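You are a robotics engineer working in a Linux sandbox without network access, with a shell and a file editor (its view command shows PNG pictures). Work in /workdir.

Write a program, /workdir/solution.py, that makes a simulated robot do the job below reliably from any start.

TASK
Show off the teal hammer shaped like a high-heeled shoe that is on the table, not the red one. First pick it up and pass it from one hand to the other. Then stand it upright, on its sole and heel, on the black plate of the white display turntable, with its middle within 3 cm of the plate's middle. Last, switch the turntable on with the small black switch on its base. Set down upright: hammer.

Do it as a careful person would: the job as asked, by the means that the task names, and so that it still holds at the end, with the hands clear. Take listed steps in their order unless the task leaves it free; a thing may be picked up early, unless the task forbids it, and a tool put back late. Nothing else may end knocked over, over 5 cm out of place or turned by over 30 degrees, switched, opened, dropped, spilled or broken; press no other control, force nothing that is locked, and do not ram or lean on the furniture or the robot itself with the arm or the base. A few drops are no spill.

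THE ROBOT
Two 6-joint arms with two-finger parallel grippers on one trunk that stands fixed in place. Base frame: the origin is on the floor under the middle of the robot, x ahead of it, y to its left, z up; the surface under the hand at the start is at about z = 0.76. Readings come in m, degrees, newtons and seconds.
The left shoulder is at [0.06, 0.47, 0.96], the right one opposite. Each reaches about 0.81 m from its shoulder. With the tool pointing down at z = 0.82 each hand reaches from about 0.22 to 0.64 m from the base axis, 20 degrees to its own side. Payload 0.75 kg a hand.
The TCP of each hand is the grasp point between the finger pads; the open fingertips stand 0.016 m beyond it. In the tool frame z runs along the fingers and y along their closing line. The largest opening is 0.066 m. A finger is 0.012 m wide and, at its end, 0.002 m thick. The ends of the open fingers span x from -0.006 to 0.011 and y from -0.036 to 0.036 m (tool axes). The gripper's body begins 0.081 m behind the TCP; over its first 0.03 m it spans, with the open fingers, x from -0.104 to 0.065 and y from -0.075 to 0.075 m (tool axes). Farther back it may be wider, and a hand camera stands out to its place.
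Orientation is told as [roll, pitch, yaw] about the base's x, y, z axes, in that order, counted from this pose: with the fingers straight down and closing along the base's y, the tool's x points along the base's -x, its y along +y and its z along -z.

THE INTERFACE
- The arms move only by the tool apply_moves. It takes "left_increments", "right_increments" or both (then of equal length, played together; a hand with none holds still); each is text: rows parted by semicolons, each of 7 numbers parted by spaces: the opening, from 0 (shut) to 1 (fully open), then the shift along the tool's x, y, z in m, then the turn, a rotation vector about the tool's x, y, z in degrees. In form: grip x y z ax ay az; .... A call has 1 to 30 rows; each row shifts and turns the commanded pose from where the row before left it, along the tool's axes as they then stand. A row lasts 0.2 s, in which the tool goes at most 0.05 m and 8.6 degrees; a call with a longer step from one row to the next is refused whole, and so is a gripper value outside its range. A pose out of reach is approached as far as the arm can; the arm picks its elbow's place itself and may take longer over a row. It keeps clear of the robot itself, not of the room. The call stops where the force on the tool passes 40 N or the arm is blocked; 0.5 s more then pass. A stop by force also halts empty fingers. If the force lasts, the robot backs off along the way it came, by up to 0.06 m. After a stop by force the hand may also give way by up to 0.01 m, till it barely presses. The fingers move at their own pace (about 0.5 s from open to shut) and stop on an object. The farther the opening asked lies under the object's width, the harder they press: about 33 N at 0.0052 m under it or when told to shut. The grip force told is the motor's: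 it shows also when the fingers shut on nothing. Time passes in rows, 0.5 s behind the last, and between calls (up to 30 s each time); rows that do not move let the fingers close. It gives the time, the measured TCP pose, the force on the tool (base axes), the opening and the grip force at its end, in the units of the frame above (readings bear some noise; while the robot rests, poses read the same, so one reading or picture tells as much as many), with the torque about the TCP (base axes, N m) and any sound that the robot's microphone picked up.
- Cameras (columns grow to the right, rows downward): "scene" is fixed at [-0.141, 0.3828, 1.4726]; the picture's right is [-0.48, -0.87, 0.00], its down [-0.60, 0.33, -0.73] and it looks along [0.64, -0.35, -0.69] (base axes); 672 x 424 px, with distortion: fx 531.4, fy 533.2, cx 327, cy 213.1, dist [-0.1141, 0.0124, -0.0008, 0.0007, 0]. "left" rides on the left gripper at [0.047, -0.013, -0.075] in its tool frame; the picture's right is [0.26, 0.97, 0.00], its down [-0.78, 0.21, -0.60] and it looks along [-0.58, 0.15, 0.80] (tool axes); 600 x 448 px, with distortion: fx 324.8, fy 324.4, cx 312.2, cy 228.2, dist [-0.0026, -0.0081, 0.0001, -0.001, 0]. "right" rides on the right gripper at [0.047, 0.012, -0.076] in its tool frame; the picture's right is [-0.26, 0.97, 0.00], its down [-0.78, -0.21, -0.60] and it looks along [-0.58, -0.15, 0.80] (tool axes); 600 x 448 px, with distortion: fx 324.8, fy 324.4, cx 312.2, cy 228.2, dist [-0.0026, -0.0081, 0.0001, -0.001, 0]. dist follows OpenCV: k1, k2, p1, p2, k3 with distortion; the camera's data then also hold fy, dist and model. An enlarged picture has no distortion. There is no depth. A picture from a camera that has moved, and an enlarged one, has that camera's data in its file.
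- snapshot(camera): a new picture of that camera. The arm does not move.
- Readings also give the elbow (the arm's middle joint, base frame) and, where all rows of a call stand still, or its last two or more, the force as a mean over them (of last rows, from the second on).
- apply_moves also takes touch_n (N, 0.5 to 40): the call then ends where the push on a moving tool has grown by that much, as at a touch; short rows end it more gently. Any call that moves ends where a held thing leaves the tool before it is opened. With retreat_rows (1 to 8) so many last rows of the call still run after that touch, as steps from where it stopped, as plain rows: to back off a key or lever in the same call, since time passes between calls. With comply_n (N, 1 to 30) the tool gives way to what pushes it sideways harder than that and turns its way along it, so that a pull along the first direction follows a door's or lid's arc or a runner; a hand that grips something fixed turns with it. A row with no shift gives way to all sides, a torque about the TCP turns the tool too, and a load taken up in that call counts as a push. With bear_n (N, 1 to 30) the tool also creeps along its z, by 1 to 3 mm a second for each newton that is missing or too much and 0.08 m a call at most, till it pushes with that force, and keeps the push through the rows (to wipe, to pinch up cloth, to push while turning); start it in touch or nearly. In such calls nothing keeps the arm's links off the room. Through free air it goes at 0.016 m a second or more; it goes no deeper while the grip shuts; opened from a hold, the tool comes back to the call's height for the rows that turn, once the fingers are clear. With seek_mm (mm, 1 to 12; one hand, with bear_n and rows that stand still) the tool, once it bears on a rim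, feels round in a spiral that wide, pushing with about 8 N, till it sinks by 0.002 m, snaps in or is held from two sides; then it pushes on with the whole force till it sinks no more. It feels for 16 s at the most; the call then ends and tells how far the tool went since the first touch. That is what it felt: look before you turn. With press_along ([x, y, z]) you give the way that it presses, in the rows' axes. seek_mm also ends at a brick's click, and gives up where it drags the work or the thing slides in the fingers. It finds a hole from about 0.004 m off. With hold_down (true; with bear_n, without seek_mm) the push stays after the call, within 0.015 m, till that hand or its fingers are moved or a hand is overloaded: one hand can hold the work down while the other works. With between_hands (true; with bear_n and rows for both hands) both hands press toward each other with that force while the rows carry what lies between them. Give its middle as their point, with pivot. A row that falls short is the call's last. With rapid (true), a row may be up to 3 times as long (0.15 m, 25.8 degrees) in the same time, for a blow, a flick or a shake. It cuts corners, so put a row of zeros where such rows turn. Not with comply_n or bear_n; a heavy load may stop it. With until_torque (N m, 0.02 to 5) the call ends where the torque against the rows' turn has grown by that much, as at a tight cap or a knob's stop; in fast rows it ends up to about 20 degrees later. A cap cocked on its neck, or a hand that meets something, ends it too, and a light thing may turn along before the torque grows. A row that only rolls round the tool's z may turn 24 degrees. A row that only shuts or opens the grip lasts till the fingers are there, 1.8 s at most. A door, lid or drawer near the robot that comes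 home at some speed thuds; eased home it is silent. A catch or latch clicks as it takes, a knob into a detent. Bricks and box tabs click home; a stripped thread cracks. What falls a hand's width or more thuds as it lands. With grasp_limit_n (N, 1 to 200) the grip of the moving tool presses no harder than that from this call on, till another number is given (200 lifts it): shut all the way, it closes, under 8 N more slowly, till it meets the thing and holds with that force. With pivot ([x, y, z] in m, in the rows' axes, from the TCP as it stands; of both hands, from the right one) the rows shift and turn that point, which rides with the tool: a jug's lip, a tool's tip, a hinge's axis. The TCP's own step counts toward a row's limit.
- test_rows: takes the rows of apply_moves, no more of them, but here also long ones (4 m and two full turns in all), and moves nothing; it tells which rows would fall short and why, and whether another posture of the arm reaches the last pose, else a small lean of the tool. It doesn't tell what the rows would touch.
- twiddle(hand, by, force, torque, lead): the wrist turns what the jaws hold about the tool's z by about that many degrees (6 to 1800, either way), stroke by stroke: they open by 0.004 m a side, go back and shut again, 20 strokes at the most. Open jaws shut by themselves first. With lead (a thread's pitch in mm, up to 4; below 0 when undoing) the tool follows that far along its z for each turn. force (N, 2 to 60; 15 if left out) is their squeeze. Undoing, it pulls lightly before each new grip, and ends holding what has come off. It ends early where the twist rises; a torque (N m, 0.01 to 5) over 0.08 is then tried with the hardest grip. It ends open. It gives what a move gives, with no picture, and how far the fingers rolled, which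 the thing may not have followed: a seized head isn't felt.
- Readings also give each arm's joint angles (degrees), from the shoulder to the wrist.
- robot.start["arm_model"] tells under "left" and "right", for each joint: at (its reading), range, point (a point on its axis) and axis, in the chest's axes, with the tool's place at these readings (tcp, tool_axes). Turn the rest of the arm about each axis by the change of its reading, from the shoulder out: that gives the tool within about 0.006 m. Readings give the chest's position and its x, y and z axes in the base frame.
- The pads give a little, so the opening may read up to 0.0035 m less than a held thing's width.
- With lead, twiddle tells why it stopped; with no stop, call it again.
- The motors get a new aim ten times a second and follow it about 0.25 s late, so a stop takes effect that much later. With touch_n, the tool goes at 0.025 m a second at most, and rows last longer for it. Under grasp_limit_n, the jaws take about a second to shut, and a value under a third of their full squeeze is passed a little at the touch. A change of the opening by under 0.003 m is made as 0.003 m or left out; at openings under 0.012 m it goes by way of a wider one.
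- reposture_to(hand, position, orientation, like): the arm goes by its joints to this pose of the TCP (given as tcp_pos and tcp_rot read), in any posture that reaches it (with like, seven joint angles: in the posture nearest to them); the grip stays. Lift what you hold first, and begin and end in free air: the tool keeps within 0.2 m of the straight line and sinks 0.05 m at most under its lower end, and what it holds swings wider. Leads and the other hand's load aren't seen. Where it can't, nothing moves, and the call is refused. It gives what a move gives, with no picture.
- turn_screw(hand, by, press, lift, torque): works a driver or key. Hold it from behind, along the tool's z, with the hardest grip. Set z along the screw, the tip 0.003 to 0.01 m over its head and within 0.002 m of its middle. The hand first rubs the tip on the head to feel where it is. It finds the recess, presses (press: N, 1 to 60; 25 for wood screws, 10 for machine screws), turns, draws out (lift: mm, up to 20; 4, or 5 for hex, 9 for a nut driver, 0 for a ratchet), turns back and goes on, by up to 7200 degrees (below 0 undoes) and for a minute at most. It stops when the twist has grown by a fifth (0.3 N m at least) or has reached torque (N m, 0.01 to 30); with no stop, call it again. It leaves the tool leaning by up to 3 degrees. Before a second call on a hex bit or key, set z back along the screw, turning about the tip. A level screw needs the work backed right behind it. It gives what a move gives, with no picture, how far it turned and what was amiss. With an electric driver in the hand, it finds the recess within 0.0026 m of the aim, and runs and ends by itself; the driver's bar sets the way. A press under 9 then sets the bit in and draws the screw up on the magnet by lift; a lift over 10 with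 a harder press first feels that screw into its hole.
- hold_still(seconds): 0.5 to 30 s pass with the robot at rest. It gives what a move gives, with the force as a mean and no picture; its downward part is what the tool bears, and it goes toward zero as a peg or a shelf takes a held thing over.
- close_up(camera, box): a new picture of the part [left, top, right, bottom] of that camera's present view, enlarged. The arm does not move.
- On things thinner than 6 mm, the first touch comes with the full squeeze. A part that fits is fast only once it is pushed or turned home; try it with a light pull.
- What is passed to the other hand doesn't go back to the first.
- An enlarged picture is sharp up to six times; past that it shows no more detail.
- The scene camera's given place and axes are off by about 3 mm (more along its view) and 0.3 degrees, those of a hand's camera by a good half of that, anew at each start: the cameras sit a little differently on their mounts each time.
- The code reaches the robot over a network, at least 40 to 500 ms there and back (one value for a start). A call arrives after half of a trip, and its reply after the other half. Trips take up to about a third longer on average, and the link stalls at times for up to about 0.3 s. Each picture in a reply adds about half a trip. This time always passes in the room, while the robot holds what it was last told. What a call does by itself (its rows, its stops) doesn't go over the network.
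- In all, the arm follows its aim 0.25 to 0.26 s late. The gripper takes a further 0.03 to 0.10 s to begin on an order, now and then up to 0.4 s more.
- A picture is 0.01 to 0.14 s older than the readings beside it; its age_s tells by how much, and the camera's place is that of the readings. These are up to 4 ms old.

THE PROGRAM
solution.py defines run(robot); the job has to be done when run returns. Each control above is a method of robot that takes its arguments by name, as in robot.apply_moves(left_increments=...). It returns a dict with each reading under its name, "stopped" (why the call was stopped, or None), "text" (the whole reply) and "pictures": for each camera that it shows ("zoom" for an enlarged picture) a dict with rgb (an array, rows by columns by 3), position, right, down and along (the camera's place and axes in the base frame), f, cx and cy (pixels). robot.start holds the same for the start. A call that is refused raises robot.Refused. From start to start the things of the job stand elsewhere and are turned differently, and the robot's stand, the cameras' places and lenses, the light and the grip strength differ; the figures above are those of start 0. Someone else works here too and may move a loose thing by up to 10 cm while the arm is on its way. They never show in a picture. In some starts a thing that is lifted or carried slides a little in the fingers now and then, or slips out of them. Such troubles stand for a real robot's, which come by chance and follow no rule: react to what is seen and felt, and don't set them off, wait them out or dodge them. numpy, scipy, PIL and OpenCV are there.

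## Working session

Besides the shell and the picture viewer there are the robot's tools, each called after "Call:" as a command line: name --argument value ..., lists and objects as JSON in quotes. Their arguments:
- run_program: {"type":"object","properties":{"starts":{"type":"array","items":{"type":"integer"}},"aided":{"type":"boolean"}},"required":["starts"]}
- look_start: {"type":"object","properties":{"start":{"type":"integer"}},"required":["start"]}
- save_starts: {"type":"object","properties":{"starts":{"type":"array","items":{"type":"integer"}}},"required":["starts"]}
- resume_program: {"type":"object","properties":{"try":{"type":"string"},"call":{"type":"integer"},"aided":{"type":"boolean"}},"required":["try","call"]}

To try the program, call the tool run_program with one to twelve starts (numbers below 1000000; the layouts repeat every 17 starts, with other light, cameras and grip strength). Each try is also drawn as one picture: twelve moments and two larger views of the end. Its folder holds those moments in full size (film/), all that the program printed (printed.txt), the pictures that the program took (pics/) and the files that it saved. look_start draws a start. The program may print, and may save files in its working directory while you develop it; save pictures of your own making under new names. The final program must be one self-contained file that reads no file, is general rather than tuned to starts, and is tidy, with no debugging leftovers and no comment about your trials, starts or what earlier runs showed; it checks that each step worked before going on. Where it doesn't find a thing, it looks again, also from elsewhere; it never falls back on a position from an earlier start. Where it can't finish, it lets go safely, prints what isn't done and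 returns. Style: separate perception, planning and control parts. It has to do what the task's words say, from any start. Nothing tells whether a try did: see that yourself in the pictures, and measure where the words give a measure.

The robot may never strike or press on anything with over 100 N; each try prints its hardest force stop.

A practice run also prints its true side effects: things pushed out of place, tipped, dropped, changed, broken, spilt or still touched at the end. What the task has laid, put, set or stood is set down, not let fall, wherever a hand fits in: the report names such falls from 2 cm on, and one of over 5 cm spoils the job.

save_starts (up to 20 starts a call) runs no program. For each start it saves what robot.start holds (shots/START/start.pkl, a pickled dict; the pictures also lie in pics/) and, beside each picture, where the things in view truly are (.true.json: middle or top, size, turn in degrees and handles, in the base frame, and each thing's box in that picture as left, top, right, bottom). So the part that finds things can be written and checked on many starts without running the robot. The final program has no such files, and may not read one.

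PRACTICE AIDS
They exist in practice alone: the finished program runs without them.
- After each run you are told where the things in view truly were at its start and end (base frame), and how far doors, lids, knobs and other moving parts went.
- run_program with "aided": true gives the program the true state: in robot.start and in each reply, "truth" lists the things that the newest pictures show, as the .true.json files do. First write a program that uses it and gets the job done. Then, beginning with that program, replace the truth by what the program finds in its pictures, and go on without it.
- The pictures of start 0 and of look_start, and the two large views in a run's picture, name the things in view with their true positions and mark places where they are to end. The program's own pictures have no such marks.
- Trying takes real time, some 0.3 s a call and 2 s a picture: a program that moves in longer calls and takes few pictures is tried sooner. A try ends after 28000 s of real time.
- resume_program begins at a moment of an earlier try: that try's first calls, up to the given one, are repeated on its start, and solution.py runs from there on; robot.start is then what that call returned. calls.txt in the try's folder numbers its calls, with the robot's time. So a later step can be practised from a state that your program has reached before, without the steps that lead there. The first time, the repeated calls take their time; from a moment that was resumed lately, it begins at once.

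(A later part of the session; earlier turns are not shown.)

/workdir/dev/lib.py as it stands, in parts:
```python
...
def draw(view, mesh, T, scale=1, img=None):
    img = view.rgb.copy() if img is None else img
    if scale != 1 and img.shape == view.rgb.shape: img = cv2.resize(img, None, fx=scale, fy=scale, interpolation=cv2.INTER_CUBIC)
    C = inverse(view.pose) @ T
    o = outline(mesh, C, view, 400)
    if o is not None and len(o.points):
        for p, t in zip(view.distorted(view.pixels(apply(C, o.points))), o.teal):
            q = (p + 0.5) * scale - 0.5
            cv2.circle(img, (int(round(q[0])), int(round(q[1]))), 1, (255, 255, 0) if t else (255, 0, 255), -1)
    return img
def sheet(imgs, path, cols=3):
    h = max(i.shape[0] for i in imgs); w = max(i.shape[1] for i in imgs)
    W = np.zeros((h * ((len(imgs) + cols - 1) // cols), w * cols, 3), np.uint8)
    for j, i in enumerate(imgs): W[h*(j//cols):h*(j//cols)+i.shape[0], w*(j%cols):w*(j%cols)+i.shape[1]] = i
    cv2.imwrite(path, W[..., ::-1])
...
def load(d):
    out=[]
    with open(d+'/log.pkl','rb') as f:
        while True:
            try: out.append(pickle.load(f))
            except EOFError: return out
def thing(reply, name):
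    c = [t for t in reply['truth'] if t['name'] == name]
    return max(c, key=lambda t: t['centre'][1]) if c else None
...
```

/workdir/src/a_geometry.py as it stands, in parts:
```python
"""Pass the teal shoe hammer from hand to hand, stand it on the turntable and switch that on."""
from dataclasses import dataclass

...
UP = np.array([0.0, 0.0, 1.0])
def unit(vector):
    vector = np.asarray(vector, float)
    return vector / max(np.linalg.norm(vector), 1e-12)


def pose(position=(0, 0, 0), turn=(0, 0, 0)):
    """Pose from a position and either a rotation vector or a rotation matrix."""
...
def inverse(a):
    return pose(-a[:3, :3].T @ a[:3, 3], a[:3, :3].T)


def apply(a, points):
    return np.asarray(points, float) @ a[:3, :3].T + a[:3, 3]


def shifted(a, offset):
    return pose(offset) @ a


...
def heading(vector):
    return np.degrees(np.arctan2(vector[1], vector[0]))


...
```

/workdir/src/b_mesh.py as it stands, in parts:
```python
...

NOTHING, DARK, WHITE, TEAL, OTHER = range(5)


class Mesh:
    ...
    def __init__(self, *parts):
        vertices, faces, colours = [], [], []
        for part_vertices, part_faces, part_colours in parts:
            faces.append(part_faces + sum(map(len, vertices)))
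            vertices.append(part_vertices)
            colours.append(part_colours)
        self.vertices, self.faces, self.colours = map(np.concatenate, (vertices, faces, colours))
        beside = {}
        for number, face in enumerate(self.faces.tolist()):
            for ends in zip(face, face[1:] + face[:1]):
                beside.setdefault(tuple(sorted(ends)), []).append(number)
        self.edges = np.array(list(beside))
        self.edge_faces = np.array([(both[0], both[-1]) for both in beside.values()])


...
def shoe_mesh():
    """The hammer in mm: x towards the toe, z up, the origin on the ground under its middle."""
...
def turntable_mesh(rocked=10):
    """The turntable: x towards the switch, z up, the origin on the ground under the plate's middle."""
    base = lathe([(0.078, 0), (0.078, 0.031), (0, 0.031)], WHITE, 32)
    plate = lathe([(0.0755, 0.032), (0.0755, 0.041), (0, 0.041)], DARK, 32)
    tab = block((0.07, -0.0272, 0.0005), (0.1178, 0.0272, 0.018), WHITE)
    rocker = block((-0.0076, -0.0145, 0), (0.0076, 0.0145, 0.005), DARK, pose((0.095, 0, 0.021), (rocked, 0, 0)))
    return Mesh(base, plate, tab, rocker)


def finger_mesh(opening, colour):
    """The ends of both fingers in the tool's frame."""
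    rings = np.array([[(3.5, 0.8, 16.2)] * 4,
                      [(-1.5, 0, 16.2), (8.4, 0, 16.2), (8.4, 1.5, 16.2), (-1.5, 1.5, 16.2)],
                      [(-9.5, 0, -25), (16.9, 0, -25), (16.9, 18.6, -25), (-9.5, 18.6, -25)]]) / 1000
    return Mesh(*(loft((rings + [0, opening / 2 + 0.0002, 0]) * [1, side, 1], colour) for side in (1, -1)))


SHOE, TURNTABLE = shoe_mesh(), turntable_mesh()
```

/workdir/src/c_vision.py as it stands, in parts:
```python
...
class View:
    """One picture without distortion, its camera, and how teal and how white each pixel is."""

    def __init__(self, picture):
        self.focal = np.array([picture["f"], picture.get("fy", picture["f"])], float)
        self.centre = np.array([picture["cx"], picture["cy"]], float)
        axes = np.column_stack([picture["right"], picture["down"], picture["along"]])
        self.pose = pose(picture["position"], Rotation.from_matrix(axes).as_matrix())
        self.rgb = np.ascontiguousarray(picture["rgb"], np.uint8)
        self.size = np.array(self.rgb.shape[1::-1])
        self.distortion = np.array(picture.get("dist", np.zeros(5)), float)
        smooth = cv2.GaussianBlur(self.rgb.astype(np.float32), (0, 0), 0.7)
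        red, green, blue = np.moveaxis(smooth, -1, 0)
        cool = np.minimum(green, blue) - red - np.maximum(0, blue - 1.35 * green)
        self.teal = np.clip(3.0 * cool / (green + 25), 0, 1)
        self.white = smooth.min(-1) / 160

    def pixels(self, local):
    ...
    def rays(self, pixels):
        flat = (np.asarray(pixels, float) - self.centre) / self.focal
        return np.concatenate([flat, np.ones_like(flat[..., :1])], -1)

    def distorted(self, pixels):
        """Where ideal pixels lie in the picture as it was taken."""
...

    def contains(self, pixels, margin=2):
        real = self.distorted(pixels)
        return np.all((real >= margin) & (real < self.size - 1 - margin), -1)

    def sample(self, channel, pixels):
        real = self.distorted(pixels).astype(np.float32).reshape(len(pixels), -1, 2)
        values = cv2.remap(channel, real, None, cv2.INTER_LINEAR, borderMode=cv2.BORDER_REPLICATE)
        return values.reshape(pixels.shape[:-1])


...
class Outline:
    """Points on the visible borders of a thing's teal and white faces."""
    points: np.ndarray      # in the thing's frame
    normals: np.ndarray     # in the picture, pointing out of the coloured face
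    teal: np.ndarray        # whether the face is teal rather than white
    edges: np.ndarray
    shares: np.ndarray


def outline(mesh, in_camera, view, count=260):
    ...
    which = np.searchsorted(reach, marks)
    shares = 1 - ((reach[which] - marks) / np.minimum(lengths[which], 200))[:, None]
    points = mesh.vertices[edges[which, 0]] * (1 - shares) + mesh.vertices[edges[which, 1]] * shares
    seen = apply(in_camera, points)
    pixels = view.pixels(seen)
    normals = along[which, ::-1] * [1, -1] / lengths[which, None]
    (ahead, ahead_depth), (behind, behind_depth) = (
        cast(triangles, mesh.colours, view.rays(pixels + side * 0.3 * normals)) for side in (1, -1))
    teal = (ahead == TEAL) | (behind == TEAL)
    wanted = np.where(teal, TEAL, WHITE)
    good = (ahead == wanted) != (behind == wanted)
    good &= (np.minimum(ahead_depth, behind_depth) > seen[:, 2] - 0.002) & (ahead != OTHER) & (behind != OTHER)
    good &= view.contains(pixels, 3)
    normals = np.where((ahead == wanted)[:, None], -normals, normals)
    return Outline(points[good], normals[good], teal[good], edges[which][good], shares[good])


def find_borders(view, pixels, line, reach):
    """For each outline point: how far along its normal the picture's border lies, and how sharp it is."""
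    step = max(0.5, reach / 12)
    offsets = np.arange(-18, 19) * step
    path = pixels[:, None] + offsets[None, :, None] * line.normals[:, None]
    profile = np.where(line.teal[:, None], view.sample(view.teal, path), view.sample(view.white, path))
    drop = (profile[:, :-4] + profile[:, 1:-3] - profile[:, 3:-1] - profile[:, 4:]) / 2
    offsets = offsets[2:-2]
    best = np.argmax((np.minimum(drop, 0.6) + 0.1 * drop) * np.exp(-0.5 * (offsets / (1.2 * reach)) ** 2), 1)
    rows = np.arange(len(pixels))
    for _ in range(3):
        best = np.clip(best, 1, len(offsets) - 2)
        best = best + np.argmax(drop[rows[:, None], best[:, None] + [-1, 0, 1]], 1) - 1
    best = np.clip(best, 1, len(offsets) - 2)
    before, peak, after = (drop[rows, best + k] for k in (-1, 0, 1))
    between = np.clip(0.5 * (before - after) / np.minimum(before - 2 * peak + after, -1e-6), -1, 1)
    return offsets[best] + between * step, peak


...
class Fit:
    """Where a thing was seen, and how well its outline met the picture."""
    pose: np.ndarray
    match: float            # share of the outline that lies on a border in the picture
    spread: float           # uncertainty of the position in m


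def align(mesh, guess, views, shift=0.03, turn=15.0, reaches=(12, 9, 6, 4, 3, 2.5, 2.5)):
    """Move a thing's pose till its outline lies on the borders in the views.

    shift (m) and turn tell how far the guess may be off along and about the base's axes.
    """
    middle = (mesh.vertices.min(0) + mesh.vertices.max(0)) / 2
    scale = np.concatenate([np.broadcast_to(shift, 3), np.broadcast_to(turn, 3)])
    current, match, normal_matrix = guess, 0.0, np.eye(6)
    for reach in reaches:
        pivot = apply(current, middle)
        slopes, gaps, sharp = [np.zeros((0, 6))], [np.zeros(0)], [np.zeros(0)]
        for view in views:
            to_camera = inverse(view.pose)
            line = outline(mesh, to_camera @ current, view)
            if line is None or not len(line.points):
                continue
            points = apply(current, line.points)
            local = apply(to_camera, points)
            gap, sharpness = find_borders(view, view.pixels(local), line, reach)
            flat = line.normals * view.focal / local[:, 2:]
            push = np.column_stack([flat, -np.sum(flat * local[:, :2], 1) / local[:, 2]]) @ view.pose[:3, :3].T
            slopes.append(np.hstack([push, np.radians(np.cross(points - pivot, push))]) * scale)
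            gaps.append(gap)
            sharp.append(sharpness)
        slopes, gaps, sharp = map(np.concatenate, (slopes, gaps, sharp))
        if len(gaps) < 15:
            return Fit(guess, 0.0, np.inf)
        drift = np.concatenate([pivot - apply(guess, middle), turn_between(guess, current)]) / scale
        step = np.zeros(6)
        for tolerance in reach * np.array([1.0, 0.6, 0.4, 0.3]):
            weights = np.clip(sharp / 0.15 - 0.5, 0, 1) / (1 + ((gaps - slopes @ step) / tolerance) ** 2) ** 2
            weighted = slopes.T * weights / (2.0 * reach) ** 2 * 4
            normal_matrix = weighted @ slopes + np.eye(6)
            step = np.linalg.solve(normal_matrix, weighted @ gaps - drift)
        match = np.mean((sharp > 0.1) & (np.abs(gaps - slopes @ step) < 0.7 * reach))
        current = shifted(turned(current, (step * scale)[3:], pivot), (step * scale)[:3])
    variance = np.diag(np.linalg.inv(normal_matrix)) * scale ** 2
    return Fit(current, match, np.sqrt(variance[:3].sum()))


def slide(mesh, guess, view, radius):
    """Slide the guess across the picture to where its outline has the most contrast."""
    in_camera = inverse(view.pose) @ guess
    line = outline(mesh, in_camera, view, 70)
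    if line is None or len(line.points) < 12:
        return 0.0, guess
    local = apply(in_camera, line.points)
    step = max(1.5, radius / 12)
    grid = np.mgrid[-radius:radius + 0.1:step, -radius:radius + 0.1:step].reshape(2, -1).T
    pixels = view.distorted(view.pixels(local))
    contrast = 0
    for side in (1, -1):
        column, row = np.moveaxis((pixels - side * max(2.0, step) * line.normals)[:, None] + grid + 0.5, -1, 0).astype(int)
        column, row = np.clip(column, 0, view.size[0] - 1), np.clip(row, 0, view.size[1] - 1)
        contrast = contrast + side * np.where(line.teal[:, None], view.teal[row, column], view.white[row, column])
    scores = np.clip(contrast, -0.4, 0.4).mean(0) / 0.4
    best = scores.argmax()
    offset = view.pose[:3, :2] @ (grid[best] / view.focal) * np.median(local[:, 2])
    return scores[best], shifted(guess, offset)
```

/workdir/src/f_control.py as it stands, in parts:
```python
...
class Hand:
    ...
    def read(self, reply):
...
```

```bash
cd /workdir && mkdir -p old && cp -r src old/src1 && python3 - <<'E'
import re
s=open('src/b_mesh.py').read()
s=s.replace("NOTHING, DARK, WHITE, TEAL, OTHER = range(5)\n", """# Colour classes. Where two meet, the border is looked for in the later one's shade. PLAIN faces
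# have no shade of their own, and borders of MIXED faces are ignored.
NOTHING, PLAIN, BLACK, GREY, WHITE, TEAL, MIXED = range(7)
""")
s=s.replace("(0, 0.041)], DARK, 32)","(0, 0.041)], GREY, 32)").replace("DARK","PLAIN").replace("OTHER","MIXED")
s=s.replace("def finger_mesh(opening, colour):","def finger_mesh(opening):").replace("* [1, side, 1], colour)","* [1, side, 1], BLACK)")
s=s.replace("""        beside = {}
""","""        self.middle = (self.vertices.min(0) + self.vertices.max(0)) / 2
        beside = {}
""")
s=s.replace("""SHOE, TURNTABLE = shoe_mesh(), turntable_mesh()
""",'''def taper(near, far):
    """The 8 corners of a body between two rectangles, each given as (x0, x1, y0, y1, z)."""
    return [(x, y, z) for x0, x1, y0, y1, z in (near, far) for x, y in ((x0, y0), (x1, y0), (x1, y1), (x0, y1))]


def beam(a, b, half):
    along = unit(b - a)
    across = unit(np.cross(UP, along) + [1e-6, 0, 0])
    place = pose(a, np.column_stack([across, np.cross(along, across), along]))
    return apply(place, taper((-half, half, -half, half, -half), (-half, half, -half, half, np.linalg.norm(b - a))))


def hand_parts(opening):
    """Convex parts that enclose a gripper, in the tool's frame: fingers, rail, cameras and wrist."""
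    finger = np.array(taper((-23, 30, 0, 42, -81), (-1.5, 8.4, 0, 1.5, 16.2))) / 1000 + [0, opening / 2, 0]
    boxes = [(-28, 35, -75, 75, -111, -81), (35, 65, -25, 25, -95, -66), (-110, -28, -24, 24, -135, -81),
             (-36, 30, -32, 32, -225, -111)]
    body = np.array([taper((*box[:4], box[4]), (*box[:4], box[5])) for box in boxes]) / 1000
    return np.concatenate([[finger, finger * [1, -1, 1]], body])


PART_EDGES = np.array([(k + lid, (k + 1) % 4 + lid) for k in range(4) for lid in (0, 4)] + [(k, k + 4) for k in range(4)])
PART_FACES = np.array([(0, 1, 2), (4, 5, 6)] + [(k, (k + 1) % 4, k + 4) for k in range(4)])


def edge_points(parts, count=9):
    """Points along the edges of convex parts, by part."""
    shares = np.linspace(0, 1, count)[:, None]
    ends = parts[:, PART_EDGES]
    return (ends[:, :, :1] * (1 - shares) + ends[:, :, 1:] * shares).reshape(len(parts), -1, 3)


def gap_to_parts(parts, points):
    """Least distance, rather too small than too large, from points to convex parts; below 0 inside."""
    a, b, c = np.moveaxis(parts[:, PART_FACES], 2, 0)
    normals = np.cross(b - a, c - a)
    normals *= np.sign(np.sum(normals * (a - parts.mean(1)[:, None]), -1, keepdims=True))
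    normals /= np.linalg.norm(normals, axis=-1, keepdims=True)
    heights = normals @ points.reshape(-1, 3).T - np.sum(normals * a, -1, keepdims=True)
    return heights.max(1).min()


SHOE, TURNTABLE = shoe_mesh(), turntable_mesh()
TABLE_HEIGHT = 0.76
PLATE_RADIUS, PLATE_HEIGHT = 0.0755, 0.041
''')
open('src/b_mesh.py','w').write(s)

s=open('src/c_vision.py').read()
s=s.replace('''    """One picture without distortion, its camera, and how teal and how white each pixel is."""

    def __init__(self, picture):''','''    """One picture, its camera, and how black, grey, white and teal each pixel is."""

    def __init__(self, picture, correction=np.eye(4)):''')
s=s.replace('self.pose = pose(picture["position"]','self.pose = correction @ pose(picture["position"]')
s=s.replace('''        self.teal = np.clip(3.0 * cool / (green + 25), 0, 1)
        self.white = smooth.min(-1) / 160
''','''        self.shades = np.dstack([np.clip((90 - smooth.max(-1)) / 70, 0, 1),
                                 np.clip(0.77 - 2.3 * (red - blue) / (red + 20), 0, 1),
                                 smooth.min(-1) / 160, np.clip(3.0 * cool / (green + 25), 0, 1)])
        self.red = (red > 2.6 * np.maximum(green, blue)) & (red > 50)
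        self.hidden = np.zeros(self.rgb.shape[:2], np.uint8)
''')
s=s.replace('''    def contains(self, pixels, margin=2):
        real = self.distorted(pixels)
        return np.all((real >= margin) & (real < self.size - 1 - margin), -1)

    def sample(self, channel, pixels):
        real = self.distorted(pixels).astype(np.float32).reshape(len(pixels), -1, 2)
        values = cv2.remap(channel, real, None, cv2.INTER_LINEAR, borderMode=cv2.BORDER_REPLICATE)
        return values.reshape(pixels.shape[:-1])
''','''    def locate(self, points):
        """Where points of the room lie in the picture as it was taken."""
        return self.distorted(self.pixels(apply(inverse(self.pose), points)))

    def point_at(self, pixel, height):
        """The point at a height that a pixel of the picture shows; None if it looks away from that height."""
        ideal = np.asarray(pixel, float)
        for _ in range(6):
            ideal = ideal + pixel - self.distorted(ideal)
        ray = self.pose[:3, :3] @ self.rays(ideal)
        reach = (height - self.pose[2, 3]) / ray[2]
        return self.pose[:3, 3] + reach * ray if reach > 0 else None

    def contains(self, pixels, margin=2):
        real = self.distorted(pixels)
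        return np.all((real >= margin) & (real < self.size - 1 - margin), -1)

    def shows(self, pixels):
        column, row = np.clip(self.distorted(pixels) + 0.5, 0, self.size - 1).astype(int).T
        return self.contains(pixels, 3) & (self.hidden[row, column] == 0)

    def hide(self, points):
        """Take the convex hull of points in the room as standing in front of everything."""
        local = apply(inverse(self.pose), points)
        pixels = self.pixels(local[local[:, 2] > 0.004])
        if len(pixels) > 2:
            real = self.distorted(pixels)
            hull = cv2.convexHull(np.clip(np.where(real == -99.0, pixels, real), -2e4, 2e4).astype(np.int32))
            cv2.fillConvexPoly(self.hidden, hull, 1)
            cv2.polylines(self.hidden, [hull], True, 1, 7)

    def sample(self, colours, paths):
        """The shade of each path's colour along that path of ideal pixels."""
        real = self.distorted(paths).astype(np.float32)
        values = cv2.remap(self.shades, real, None, cv2.INTER_LINEAR, borderMode=cv2.BORDER_REPLICATE)
        return values[np.arange(len(paths)), :, colours - BLACK]
''')
s=s.replace('''    """Points on the visible borders of a thing's teal and white faces."""''','''    """Points on the visible borders of a thing's coloured faces."""''')
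s=s.replace('''    teal: np.ndarray        # whether the face is teal rather than white
    edges: np.ndarray
    shares: np.ndarray
''','''    colours: np.ndarray
    shown: float            # share of the borders that neither the robot hides nor the frame cuts off
''')
s=s.replace('''    teal = (ahead == TEAL) | (behind == TEAL)
    wanted = np.where(teal, TEAL, WHITE)
    good = (ahead == wanted) != (behind == wanted)
    good &= (np.minimum(ahead_depth, behind_depth) > seen[:, 2] - 0.002) & (ahead != OTHER) & (behind != OTHER)
    good &= view.contains(pixels, 3)
    normals = np.where((ahead == wanted)[:, None], -normals, normals)
    return Outline(points[good], normals[good], teal[good], edges[which][good], shares[good])
''','''    colours = np.maximum(ahead, behind)
    real = (ahead != behind) & (colours > PLAIN) & (colours < MIXED)
    real &= np.minimum(ahead_depth, behind_depth) > seen[:, 2] - 0.002
    good = real & view.shows(pixels)
    normals = np.where((ahead == colours)[:, None], -normals, normals)
    return Outline(points[good], normals[good], colours[good], good.sum() / real.sum()) if good.sum() > 5 else None
''')
s=s.replace("profile = np.where(line.teal[:, None], view.sample(view.teal, path), view.sample(view.white, path))","profile = view.sample(line.colours, path)")
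s=s.replace('''    match: float            # share of the outline that lies on a border in the picture
''','''    match: float            # share of the shown outline that lies on a border in the picture
    shown: float            # share of the outline that is in sight, summed over the views
''')
s=s.replace('''    middle = (mesh.vertices.min(0) + mesh.vertices.max(0)) / 2
''','').replace("apply(current, middle)","apply(current, mesh.middle)").replace("apply(guess, middle)","apply(guess, mesh.middle)")
s=s.replace("current, match, normal_matrix = guess, 0.0, np.eye(6)","current, match, shown, normal_matrix = guess, 0.0, 0.0, np.eye(6)")
s=s.replace("slopes, gaps, sharp = [np.zeros((0, 6))], [np.zeros(0)], [np.zeros(0)]","slopes, gaps, sharp, shown = [np.zeros((0, 6))], [np.zeros(0)], [np.zeros(0)], 0.0")
s=s.replace("if line is None or not len(line.points):\n                continue\n","if line is None:\n                continue\n            shown += line.shown\n")
s=s.replace("Fit(guess, 0.0, np.inf)","Fit(guess, 0.0, 0.0, np.inf)").replace("Fit(current, match, np.sqrt","Fit(current, match, shown, np.sqrt")
s=s.replace("side * np.where(line.teal[:, None], view.teal[row, column], view.white[row, column])","side * view.shades[row, column, line.colours[:, None] - BLACK]")
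s=s.replace("return scores[best], shifted(guess, offset)","return scores[best] * line.shown ** 0.25, shifted(guess, offset)")
open('src/c_vision.py','w').write(s)

s=open('dev/lib.py').read()
s=s.replace("o.teal)","o.colours)").replace("(255, 255, 0) if t else (255, 0, 255)","{TEAL:(255,255,0),WHITE:(255,0,255),GREY:(0,255,0),BLACK:(0,255,255)}[t]")
open('dev/lib.py','w').write(s)
E
cat > /tmp/t.py <<'E'
exec(open('/workdir/dev/lib.py').read())
from scipy.spatial import ConvexHull
H=ConvexHull(SHOE.vertices); com=np.array([-0.035,0,0.034])
rng=np.random.default_rng(0); from collections import Counter; cnt=Counter()
for i in range(400):
    d=unit(rng.normal(size=3)); V=SHOE.vertices[H.vertices]-com
    for k in range(1500):
        v=V[np.argmax(V@d)]; g=v-(v@d)*d; d=unit(d-g*(3 if k<700 else 0.3))
    cnt[tuple((-d*10).round().astype(int)/10)]+=1
    if cnt[tuple((-d*10).round().astype(int)/10)]==3: print(-d, (V@d).max())
print(cnt.most_common(10))
E
python3 /tmp/t.py
```

```text
[0.1251 0.9896 0.0717] 0.017430231757187713
[-0.3948  0.0382 -0.918 ] 0.02744294518475004
[ 0.1391 -0.988   0.0679] 0.0174377494370254
[0.0042 0.003  1.    ] 0.03419488774050959
[0.1365 0.9894 0.0496] 0.017940465499760104
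[((np.float64(0.1), np.float64(-1.0), np.float64(0.1)), 150), ((np.float64(0.1), np.float64(1.0), np.float64(0.1)), 146), ((np.float64(-0.4), np.float64(0.0), np.float64(-0.9)), 67), ((np.float64(0.0), np.float64(0.0), np.float64(1.0)), 31), ((np.float64(0.1), np.float64(1.0), np.float64(0.0)), 4), ((np.float64(1.0), np.float64(0.0), np.float64(0.1)), 2)]
```

```bash
cd /workdir && cat > src/d_search.py <<'E'
def resting(up):
    """The shoe at rest on the ground under the origin, with this direction of its own pointing up."""
    across = unit(np.cross(up, (1, 0, 0)))
    lying = pose(turn=np.array([np.cross(across, unit(up)), across, unit(up)]))
    return shifted(lying, [*-apply(lying, SHOE.middle)[:2], -apply(lying, SHOE.vertices)[:, 2].min()])


UPRIGHT = [np.eye(4)]
FALLEN = [resting(up) for up in ((0.13, 0.99, 0.07), (0.13, -0.99, 0.07), (-0.39, 0, -0.92))]
TEAL_PARTS = np.array([(0.052, 0, 0.016), (-0.069, 0, 0.045)])
ON_LEVEL_GROUND = dict(shift=(0.02, 0.02, 0.003), turn=(1.0, 1.0, 15.0))


def best_fit(mesh, scored, view, keep, **freedom):
    scored = sorted(scored, key=lambda entry: -entry[0])[:keep]
    fits = [align(mesh, guess, [view], **freedom) for _, guess in scored]
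    return max(fits, key=lambda fit: fit.match * min(fit.shown, 0.6), default=Fit(np.eye(4), 0.0, 0.0, np.inf))


def pixel_span(view, point, length):
    return length * view.focal[0] / np.linalg.norm(point - view.pose[:3, 3])


def search_turntable(view):
    """Best fit of the turntable anywhere on the table."""
    spots = [np.array([x, y, TABLE_HEIGHT]) for x in np.arange(0.28, 0.75, 0.08) for y in np.arange(-0.56, 0.6, 0.08)]
    rough = [slide(TURNTABLE, pose(spot, (0, 0, 180)), view, pixel_span(view, spot, 0.05))
             for spot in spots if view.contains(view.pixels(apply(inverse(view.pose), spot)), -20)]
    scored = []
    for _, guess in sorted(rough, key=lambda entry: -entry[0])[:2]:
        spot = view.point_at(view.locate(guess[:3, 3]), TABLE_HEIGHT)
        if spot is not None:
            scored += [slide(TURNTABLE, pose(spot, (0, 0, yaw)), view, pixel_span(view, spot, 0.008))
                       for yaw in range(0, 360, 10)]
    return best_fit(TURNTABLE, scored, view, 3, **ON_LEVEL_GROUND)


def blobs(view, mask, least, most):
    """Middles of the patches over the table whose size in m lies between two bounds, the largest first."""
    _, _, stats, middles = cv2.connectedComponentsWithStats((mask & (view.hidden == 0)).astype(np.uint8))
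    found = []
    for area, middle in sorted(zip(stats[1:, cv2.CC_STAT_AREA], middles[1:]), key=lambda entry: -entry[0]):
        point = view.point_at(middle, TABLE_HEIGHT + 0.03)
        if point is not None and 0.15 < point[0] < 0.72 and abs(point[1]) < 0.7:
            if least < np.sqrt(area) / pixel_span(view, point, 1.0) < most:
                found.append(middle)
    return found


def search_red(view):
    """Where red things stand on the table."""
    return [view.point_at(middle, TABLE_HEIGHT + 0.03) for middle in blobs(view, view.red, 0.012, 0.07)]


def search_shoe(view, turntable, rests):
    """Best fit of the teal shoe on the table or on the plate, in one of the given poses of rest."""
    scored = []
    for middle in blobs(view, view.shades[..., TEAL - BLACK] > 0.4, 0.007, 0.07)[:2]:
        for rest, part, ground in product(rests, TEAL_PARTS, (0.0, PLATE_HEIGHT)):
            spot = view.point_at(middle, TABLE_HEIGHT + ground + apply(rest, part)[2])
            for yaw in range(0, 360, 15) if spot is not None else ():
                guess = pose(turn=(0, 0, yaw)) @ rest
                guess = shifted(guess, spot - apply(guess, part))
                distance = np.linalg.norm((apply(guess, SHOE.middle) - turntable[:3, 3])[:2])
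                if distance < PLATE_RADIUS + 0.01 if ground else distance > PLATE_RADIUS:
                    scored.append(slide(SHOE, guess, view, pixel_span(view, spot, 0.018)))
    if rests is UPRIGHT:
        return best_fit(SHOE, scored, view, 3, **ON_LEVEL_GROUND)
    return best_fit(SHOE, scored, view, 6, shift=(0.02, 0.02, 0.008), turn=15.0)


def track(mesh, guess, views, reach=0.02, turn=8.0):
    """Fit a thing that is near a guess, sliding the guess in the first view before."""
    _, moved = slide(mesh, guess, views[0], pixel_span(views[0], apply(guess, mesh.middle), reach))
    return best_fit_of([align(mesh, start, views, reach, turn, (20, 14, 9, 6, 4, 3, 3)) for start in (guess, moved)])


E
sed -i 's/^from dataclasses import dataclass/from dataclasses import dataclass\nfrom itertools import product/' src/a_geometry.py
cat > dev/t_find.py <<'E'
import sys; sys.path.insert(0,'/workdir/dev')
from lib import *
import json, time
for i in map(int, sys.argv[1:]):
    s = pickle.load(open(f'shots/{i}/start.pkl','rb')); v=View(s['pictures']['scene'])
    tr={'truth':json.load(open(f'shots/{i}/pics/000_scene.true.json'))['things']}
    t0=time.time(); f=search_turntable(v); t1=time.time(); g=search_shoe(v,f.pose,UPRIGHT); t2=time.time()
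    tt=thing(tr,'turntable top'); sh=thing(tr,'shoe hammer')
    red=[t['centre'][:2] for t in tr['truth'] if t['name']=='shoe hammer' and t['centre'][1]<0]
    print(i,'TT %.2f %.2f'%(f.match,f.shown),((f.pose[:3,3]-tt['top']+[0,0,.041])*1000).round(0),round(heading(-f.pose[:3,0]),1),
      'shoe %.2f %.2f'%(g.match,g.shown),((apply(g.pose,[0,0,.038])-sh['centre'])*1000).round(0),round(heading(g.pose[:3,0])-sh['yaw'],1),'t %.1f %.1f'%(t1-t0,t2-t1), red, [p[:2].round(2).tolist() for p in search_red(v)])
E
(OMP_NUM_THREADS=1 python3 dev/t_find.py $(seq 0 16) > /tmp/a.txt & OMP_NUM_THREADS=1 python3 dev/t_find.py $(seq 100 119) > /tmp/b.txt; wait); cat /tmp/a.txt /tmp/b.txt
```

```text
Traceback (most recent call last):
  File "/workdir/dev/t_find.py", line 8, in <module>
    tt=thing(tr,'turntable top'); sh=thing(tr,'shoe hammer')
  File "/workdir/dev/lib.py", line 30, in thing
    return max(c, key=lambda t: t['centre'][1]) if c else None
           ~~~^^^^^^^^^^^^^^^^^^^^^^^^^^^^^^^^^
  File "/workdir/dev/lib.py", line 30, in <lambda>
    return max(c, key=lambda t: t['centre'][1]) if c else None
                                ~^^^^^^^^^^
KeyError: 'centre'
Traceback (most recent call last):
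  File "/workdir/dev/t_find.py", line 8, in <module>
    tt=thing(tr,'turntable top'); sh=thing(tr,'shoe hammer')
  File "/workdir/dev/lib.py", line 30, in thing
    return max(c, key=lambda t: t['centre'][1]) if c else None
           ~~~^^^^^^^^^^^^^^^^^^^^^^^^^^^^^^^^^
  File "/workdir/dev/lib.py", line 30, in <lambda>
    return max(c, key=lambda t: t['centre'][1]) if c else None
                                ~^^^^^^^^^^
KeyError: 'centre'
```

```bash
cd /workdir && sed -i "s/key=lambda t: t\['centre'\]\[1\]/key=lambda t: t.get('centre', [0,0])[1]/" dev/lib.py; export OMP_NUM_THREADS=1 OPENBLAS_NUM_THREADS=1; (python3 dev/t_find.py $(seq 0 16) > /tmp/a.txt & python3 dev/t_find.py $(seq 100 119) > /tmp/b.txt; wait); cat /tmp/a.txt /tmp/b.txt
```

```text
0 TT 0.98 1.00 [ 7. -1.  1.] -0.4 shoe 0.95 1.00 [ 4. -0.  1.] -0.2 t 0.3 0.2 [[0.435, -0.24]] [[0.47, -0.21], [0.38, -0.25]]
1 TT 0.94 1.00 [-4. -6.  0.] 0.1 shoe 0.98 1.00 [-2. -7.  0.] -0.3 t 0.2 0.2 [[0.435, -0.293]] [[0.48, -0.28]]
2 TT 0.95 1.00 [ 1. -4. -1.] -0.3 shoe 0.99 1.00 [ 3. -4. -0.] -0.5 t 0.2 0.1 [[0.487, -0.11]] [[0.54, -0.09]]
3 TT 0.94 1.00 [-7. -2. -2.] -0.0 shoe 1.00 1.00 [-5. -1.  0.] 0.2 t 0.2 0.1 [[0.435, -0.197]] [[0.49, -0.17], [0.36, -0.2]]
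4 TT 0.96 1.00 [-5.  4. -2.] -0.2 shoe 1.00 1.00 [-2.  5. -0.] -0.2 t 0.3 0.1 [[0.488, -0.21]] [[0.53, -0.17], [0.41, -0.2]]
5 TT 0.96 1.00 [-3. -0. -1.] -0.5 shoe 0.94 1.00 [-11.   3.   8.] -0.8 t 0.3 0.2 [[0.489, -0.16]] [[0.51, -0.13], [0.42, -0.17]]
6 TT 0.95 1.00 [-6.  4. -2.] -0.1 shoe 0.99 1.00 [ 2. -3.  5.] -0.8 t 0.2 0.2 [[0.326, -0.21]] [[0.39, -0.22]]
7 TT 0.95 1.00 [-4.  2.  0.] -0.1 shoe 1.00 1.00 [-1.  3.  1.] -0.2 t 0.3 0.1 [[0.485, -0.277]] [[0.54, -0.24], [0.41, -0.28]]
8 TT 0.99 1.00 [ -1. -10.   0.] -0.5 shoe 1.00 1.00 [2. 1. 7.] -0.5 t 0.3 0.2 [[0.372, -0.21]] [[0.41, -0.17]]
9 TT 0.94 1.00 [ 1. -3.  2.] 0.3 shoe 0.98 1.00 [ 2. -3. -0.] -0.4 t 0.3 0.1 [[0.397, -0.21]] [[0.44, -0.19]]
10 TT 0.95 1.00 [-1.  1. -1.] 0.2 shoe 0.99 1.00 [-2.  1. -4.] 0.0 t 0.2 0.1 [[0.435, -0.281]] [[0.49, -0.25]]
11 TT 0.98 1.00 [-0.  5. -1.] 0.0 shoe 0.95 1.00 [-6.  6.  2.] -0.0 t 0.3 0.2 [[0.435, -0.128]] [[0.37, -0.13], [0.45, -0.09]]
12 TT 0.96 1.00 [ 5. -8. -1.] 0.2 shoe 0.94 1.00 [ 7. -5.  2.] 0.3 t 0.3 0.1 [[0.435, -0.112]] [[0.5, -0.08], [0.37, -0.12]]
13 TT 0.94 1.00 [-4. -1. -2.] -0.4 shoe 0.98 1.00 [-1. -4.  1.] -0.6 t 0.2 0.2 [[0.435, -0.239]] [[0.48, -0.22], [0.49, -0.23], [0.48, -0.25]]
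14 TT 0.91 1.00 [-4.  0.  0.] -0.3 shoe 0.99 1.00 [-2.  1. -0.] -0.5 t 0.3 0.1 [[0.435, -0.198]] [[0.48, -0.17], [0.36, -0.2]]
15 TT 0.98 1.00 [-6.  2. -2.] -0.5 shoe 0.94 1.00 [-11.   5.   6.] -0.6 t 0.3 0.2 [[0.435, -0.166]] [[0.45, -0.13], [0.36, -0.17]]
16 TT 1.00 1.00 [ 0.  0. -3.] -0.2 shoe 0.99 1.00 [ 3.  2. -0.] -0.0 t 0.3 0.1 [[0.435, -0.177]] [[0.49, -0.14], [0.37, -0.18]]
100 TT 0.94 1.00 [ 3.  3. -2.] -0.1 shoe 1.00 1.00 [6. 3. 0.] 0.0 t 0.2 0.1 [[0.435, -0.166]] [[0.5, -0.14], [0.37, -0.16]]
101 TT 0.93 1.00 [-3. -2. -1.] 0.3 shoe 0.97 1.00 [-1. -2. -0.] -0.2 t 0.3 0.1 [[0.435, -0.177]] [[0.49, -0.15]]
102 TT 0.97 1.00 [-2.  1. -3.] 0.0 shoe 0.99 1.00 [ 7. -9.  5.] -0.6 t 0.2 0.2 [[0.435, -0.24]] []
103 TT 0.97 1.00 [ 1. -4. -0.] -0.1 shoe 1.00 1.00 [ 1. -8.  3.] -0.5 t 0.2 0.2 [[0.435, -0.293]] []
104 TT 1.00 1.00 [ 1. -1. -2.] 0.1 shoe 0.99 1.00 [3. 3. 3.] 0.4 t 0.3 0.1 [[0.487, -0.11]] [[0.53, -0.07], [0.42, -0.12]]
105 TT 1.00 1.00 [ 0. -2. -2.] 0.0 shoe 0.99 1.00 [ 2. -9.  3.] -0.4 t 0.2 0.2 [[0.435, -0.197]] []
106 TT 0.94 1.00 [-8.  0. -2.] 0.1 shoe 0.97 1.00 [-5. -0.  1.] -0.3 t 0.2 0.1 [[0.488, -0.21]] [[0.53, -0.18]]
107 TT 0.99 1.00 [ 6. -1.  0.] 0.4 shoe 0.97 1.00 [7. 0. 2.] 0.5 t 0.3 0.1 [[0.489, -0.16]] [[0.55, -0.13], [0.42, -0.16]]
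108 TT 0.97 1.00 [ 3.  3. -3.] 0.3 shoe 0.95 1.00 [-5.  6.  1.] 0.3 t 0.3 0.2 [[0.326, -0.21]] [[0.26, -0.22], [0.35, -0.17]]
109 TT 0.93 1.00 [ 6.  0. -1.] 0.5 shoe 0.98 1.00 [ 7. -3. -1.] -0.4 t 0.3 0.2 [[0.485, -0.277]] []
110 TT 0.95 1.00 [-7.  1. -2.] 0.2 shoe 0.97 1.00 [-8.  2. -2.] 0.0 t 0.2 0.2 [[0.372, -0.21]] [[0.43, -0.19], [0.44, -0.22]]
111 TT 0.95 1.00 [ 3.  5. -0.] 0.0 shoe 0.99 1.00 [ 1. -1.  3.] -0.9 t 0.2 0.2 [[0.397, -0.21]] [[0.68, 0.65], [0.63, 0.27], [0.69, 0.36]]
112 TT 0.92 1.00 [-2.  3. -5.] -0.3 shoe 0.97 1.00 [ 3.  0. -1.] -0.1 t 0.3 0.2 [[0.435, -0.281]] [[0.5, -0.25], [0.5, -0.28]]
113 TT 0.99 1.00 [-4.  5. -2.] 0.1 shoe 0.99 1.00 [-3. -1.  2.] -0.8 t 0.2 0.2 [[0.435, -0.128]] [[0.36, -0.13]]
114 TT 0.94 1.00 [ 9.  5. -2.] 0.0 shoe 0.99 1.00 [11.  5.  0.] 0.0 t 0.3 0.1 [[0.435, -0.112]] [[0.5, -0.08]]
115 TT 0.93 1.00 [-0. -0. -0.] -0.4 shoe 0.92 1.00 [-4.  4. -0.] 0.1 t 0.3 0.2 [[0.435, -0.239]] [[0.38, -0.26], [0.44, -0.19]]
116 TT 0.95 1.00 [-2.  6. -1.] -0.1 shoe 0.99 1.00 [1. 6. 0.] 0.1 t 0.2 0.1 [[0.435, -0.198]] [[0.49, -0.16], [0.36, -0.19]]
117 TT 0.92 1.00 [ 6. -5.  0.] -0.0 shoe 0.98 1.00 [ 8. -7. -0.] -0.2 t 0.3 0.2 [[0.435, -0.166]] [[0.5, -0.19]]
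118 TT 0.96 1.00 [-3. -4. -1.] 0.1 shoe 0.99 1.00 [-0. -9.  2.] -1.3 t 0.2 0.2 [[0.435, -0.177]] []
119 TT 0.95 1.00 [-4.  1.  0.] -0.0 shoe 0.99 1.00 [-2. -1.  2.] -0.5 t 0.2 0.2 [[0.435, -0.24]] [[0.47, -0.22]]
```

```bash
cd /workdir && cat > /tmp/t.py <<'E'
exec(open('/workdir/dev/lib.py').read())
ims=[]
for i in (102,103,105,109,111,118):
    s = pickle.load(open(f'shots/{i}/start.pkl','rb'))
    v=View(s['pictures']['scene']); sm=cv2.GaussianBlur(v.rgb.astype(np.float32),(0,0),0.7)
    w=np.clip((sm[...,0]-sm[...,1:].max(-1))/(sm[...,0]+20),0,1)
    ims+= [cv2.resize(v.rgb,None,fx=.66,fy=.66), cv2.resize(cv2.applyColorMap((w*255).astype(np.uint8),cv2.COLORMAP_JET)[...,::-1],None,fx=.66,fy=.66)]
sheet(ims,'dev/o.png',4)
E
python3 /tmp/t.py
```

```text
(no output)
```

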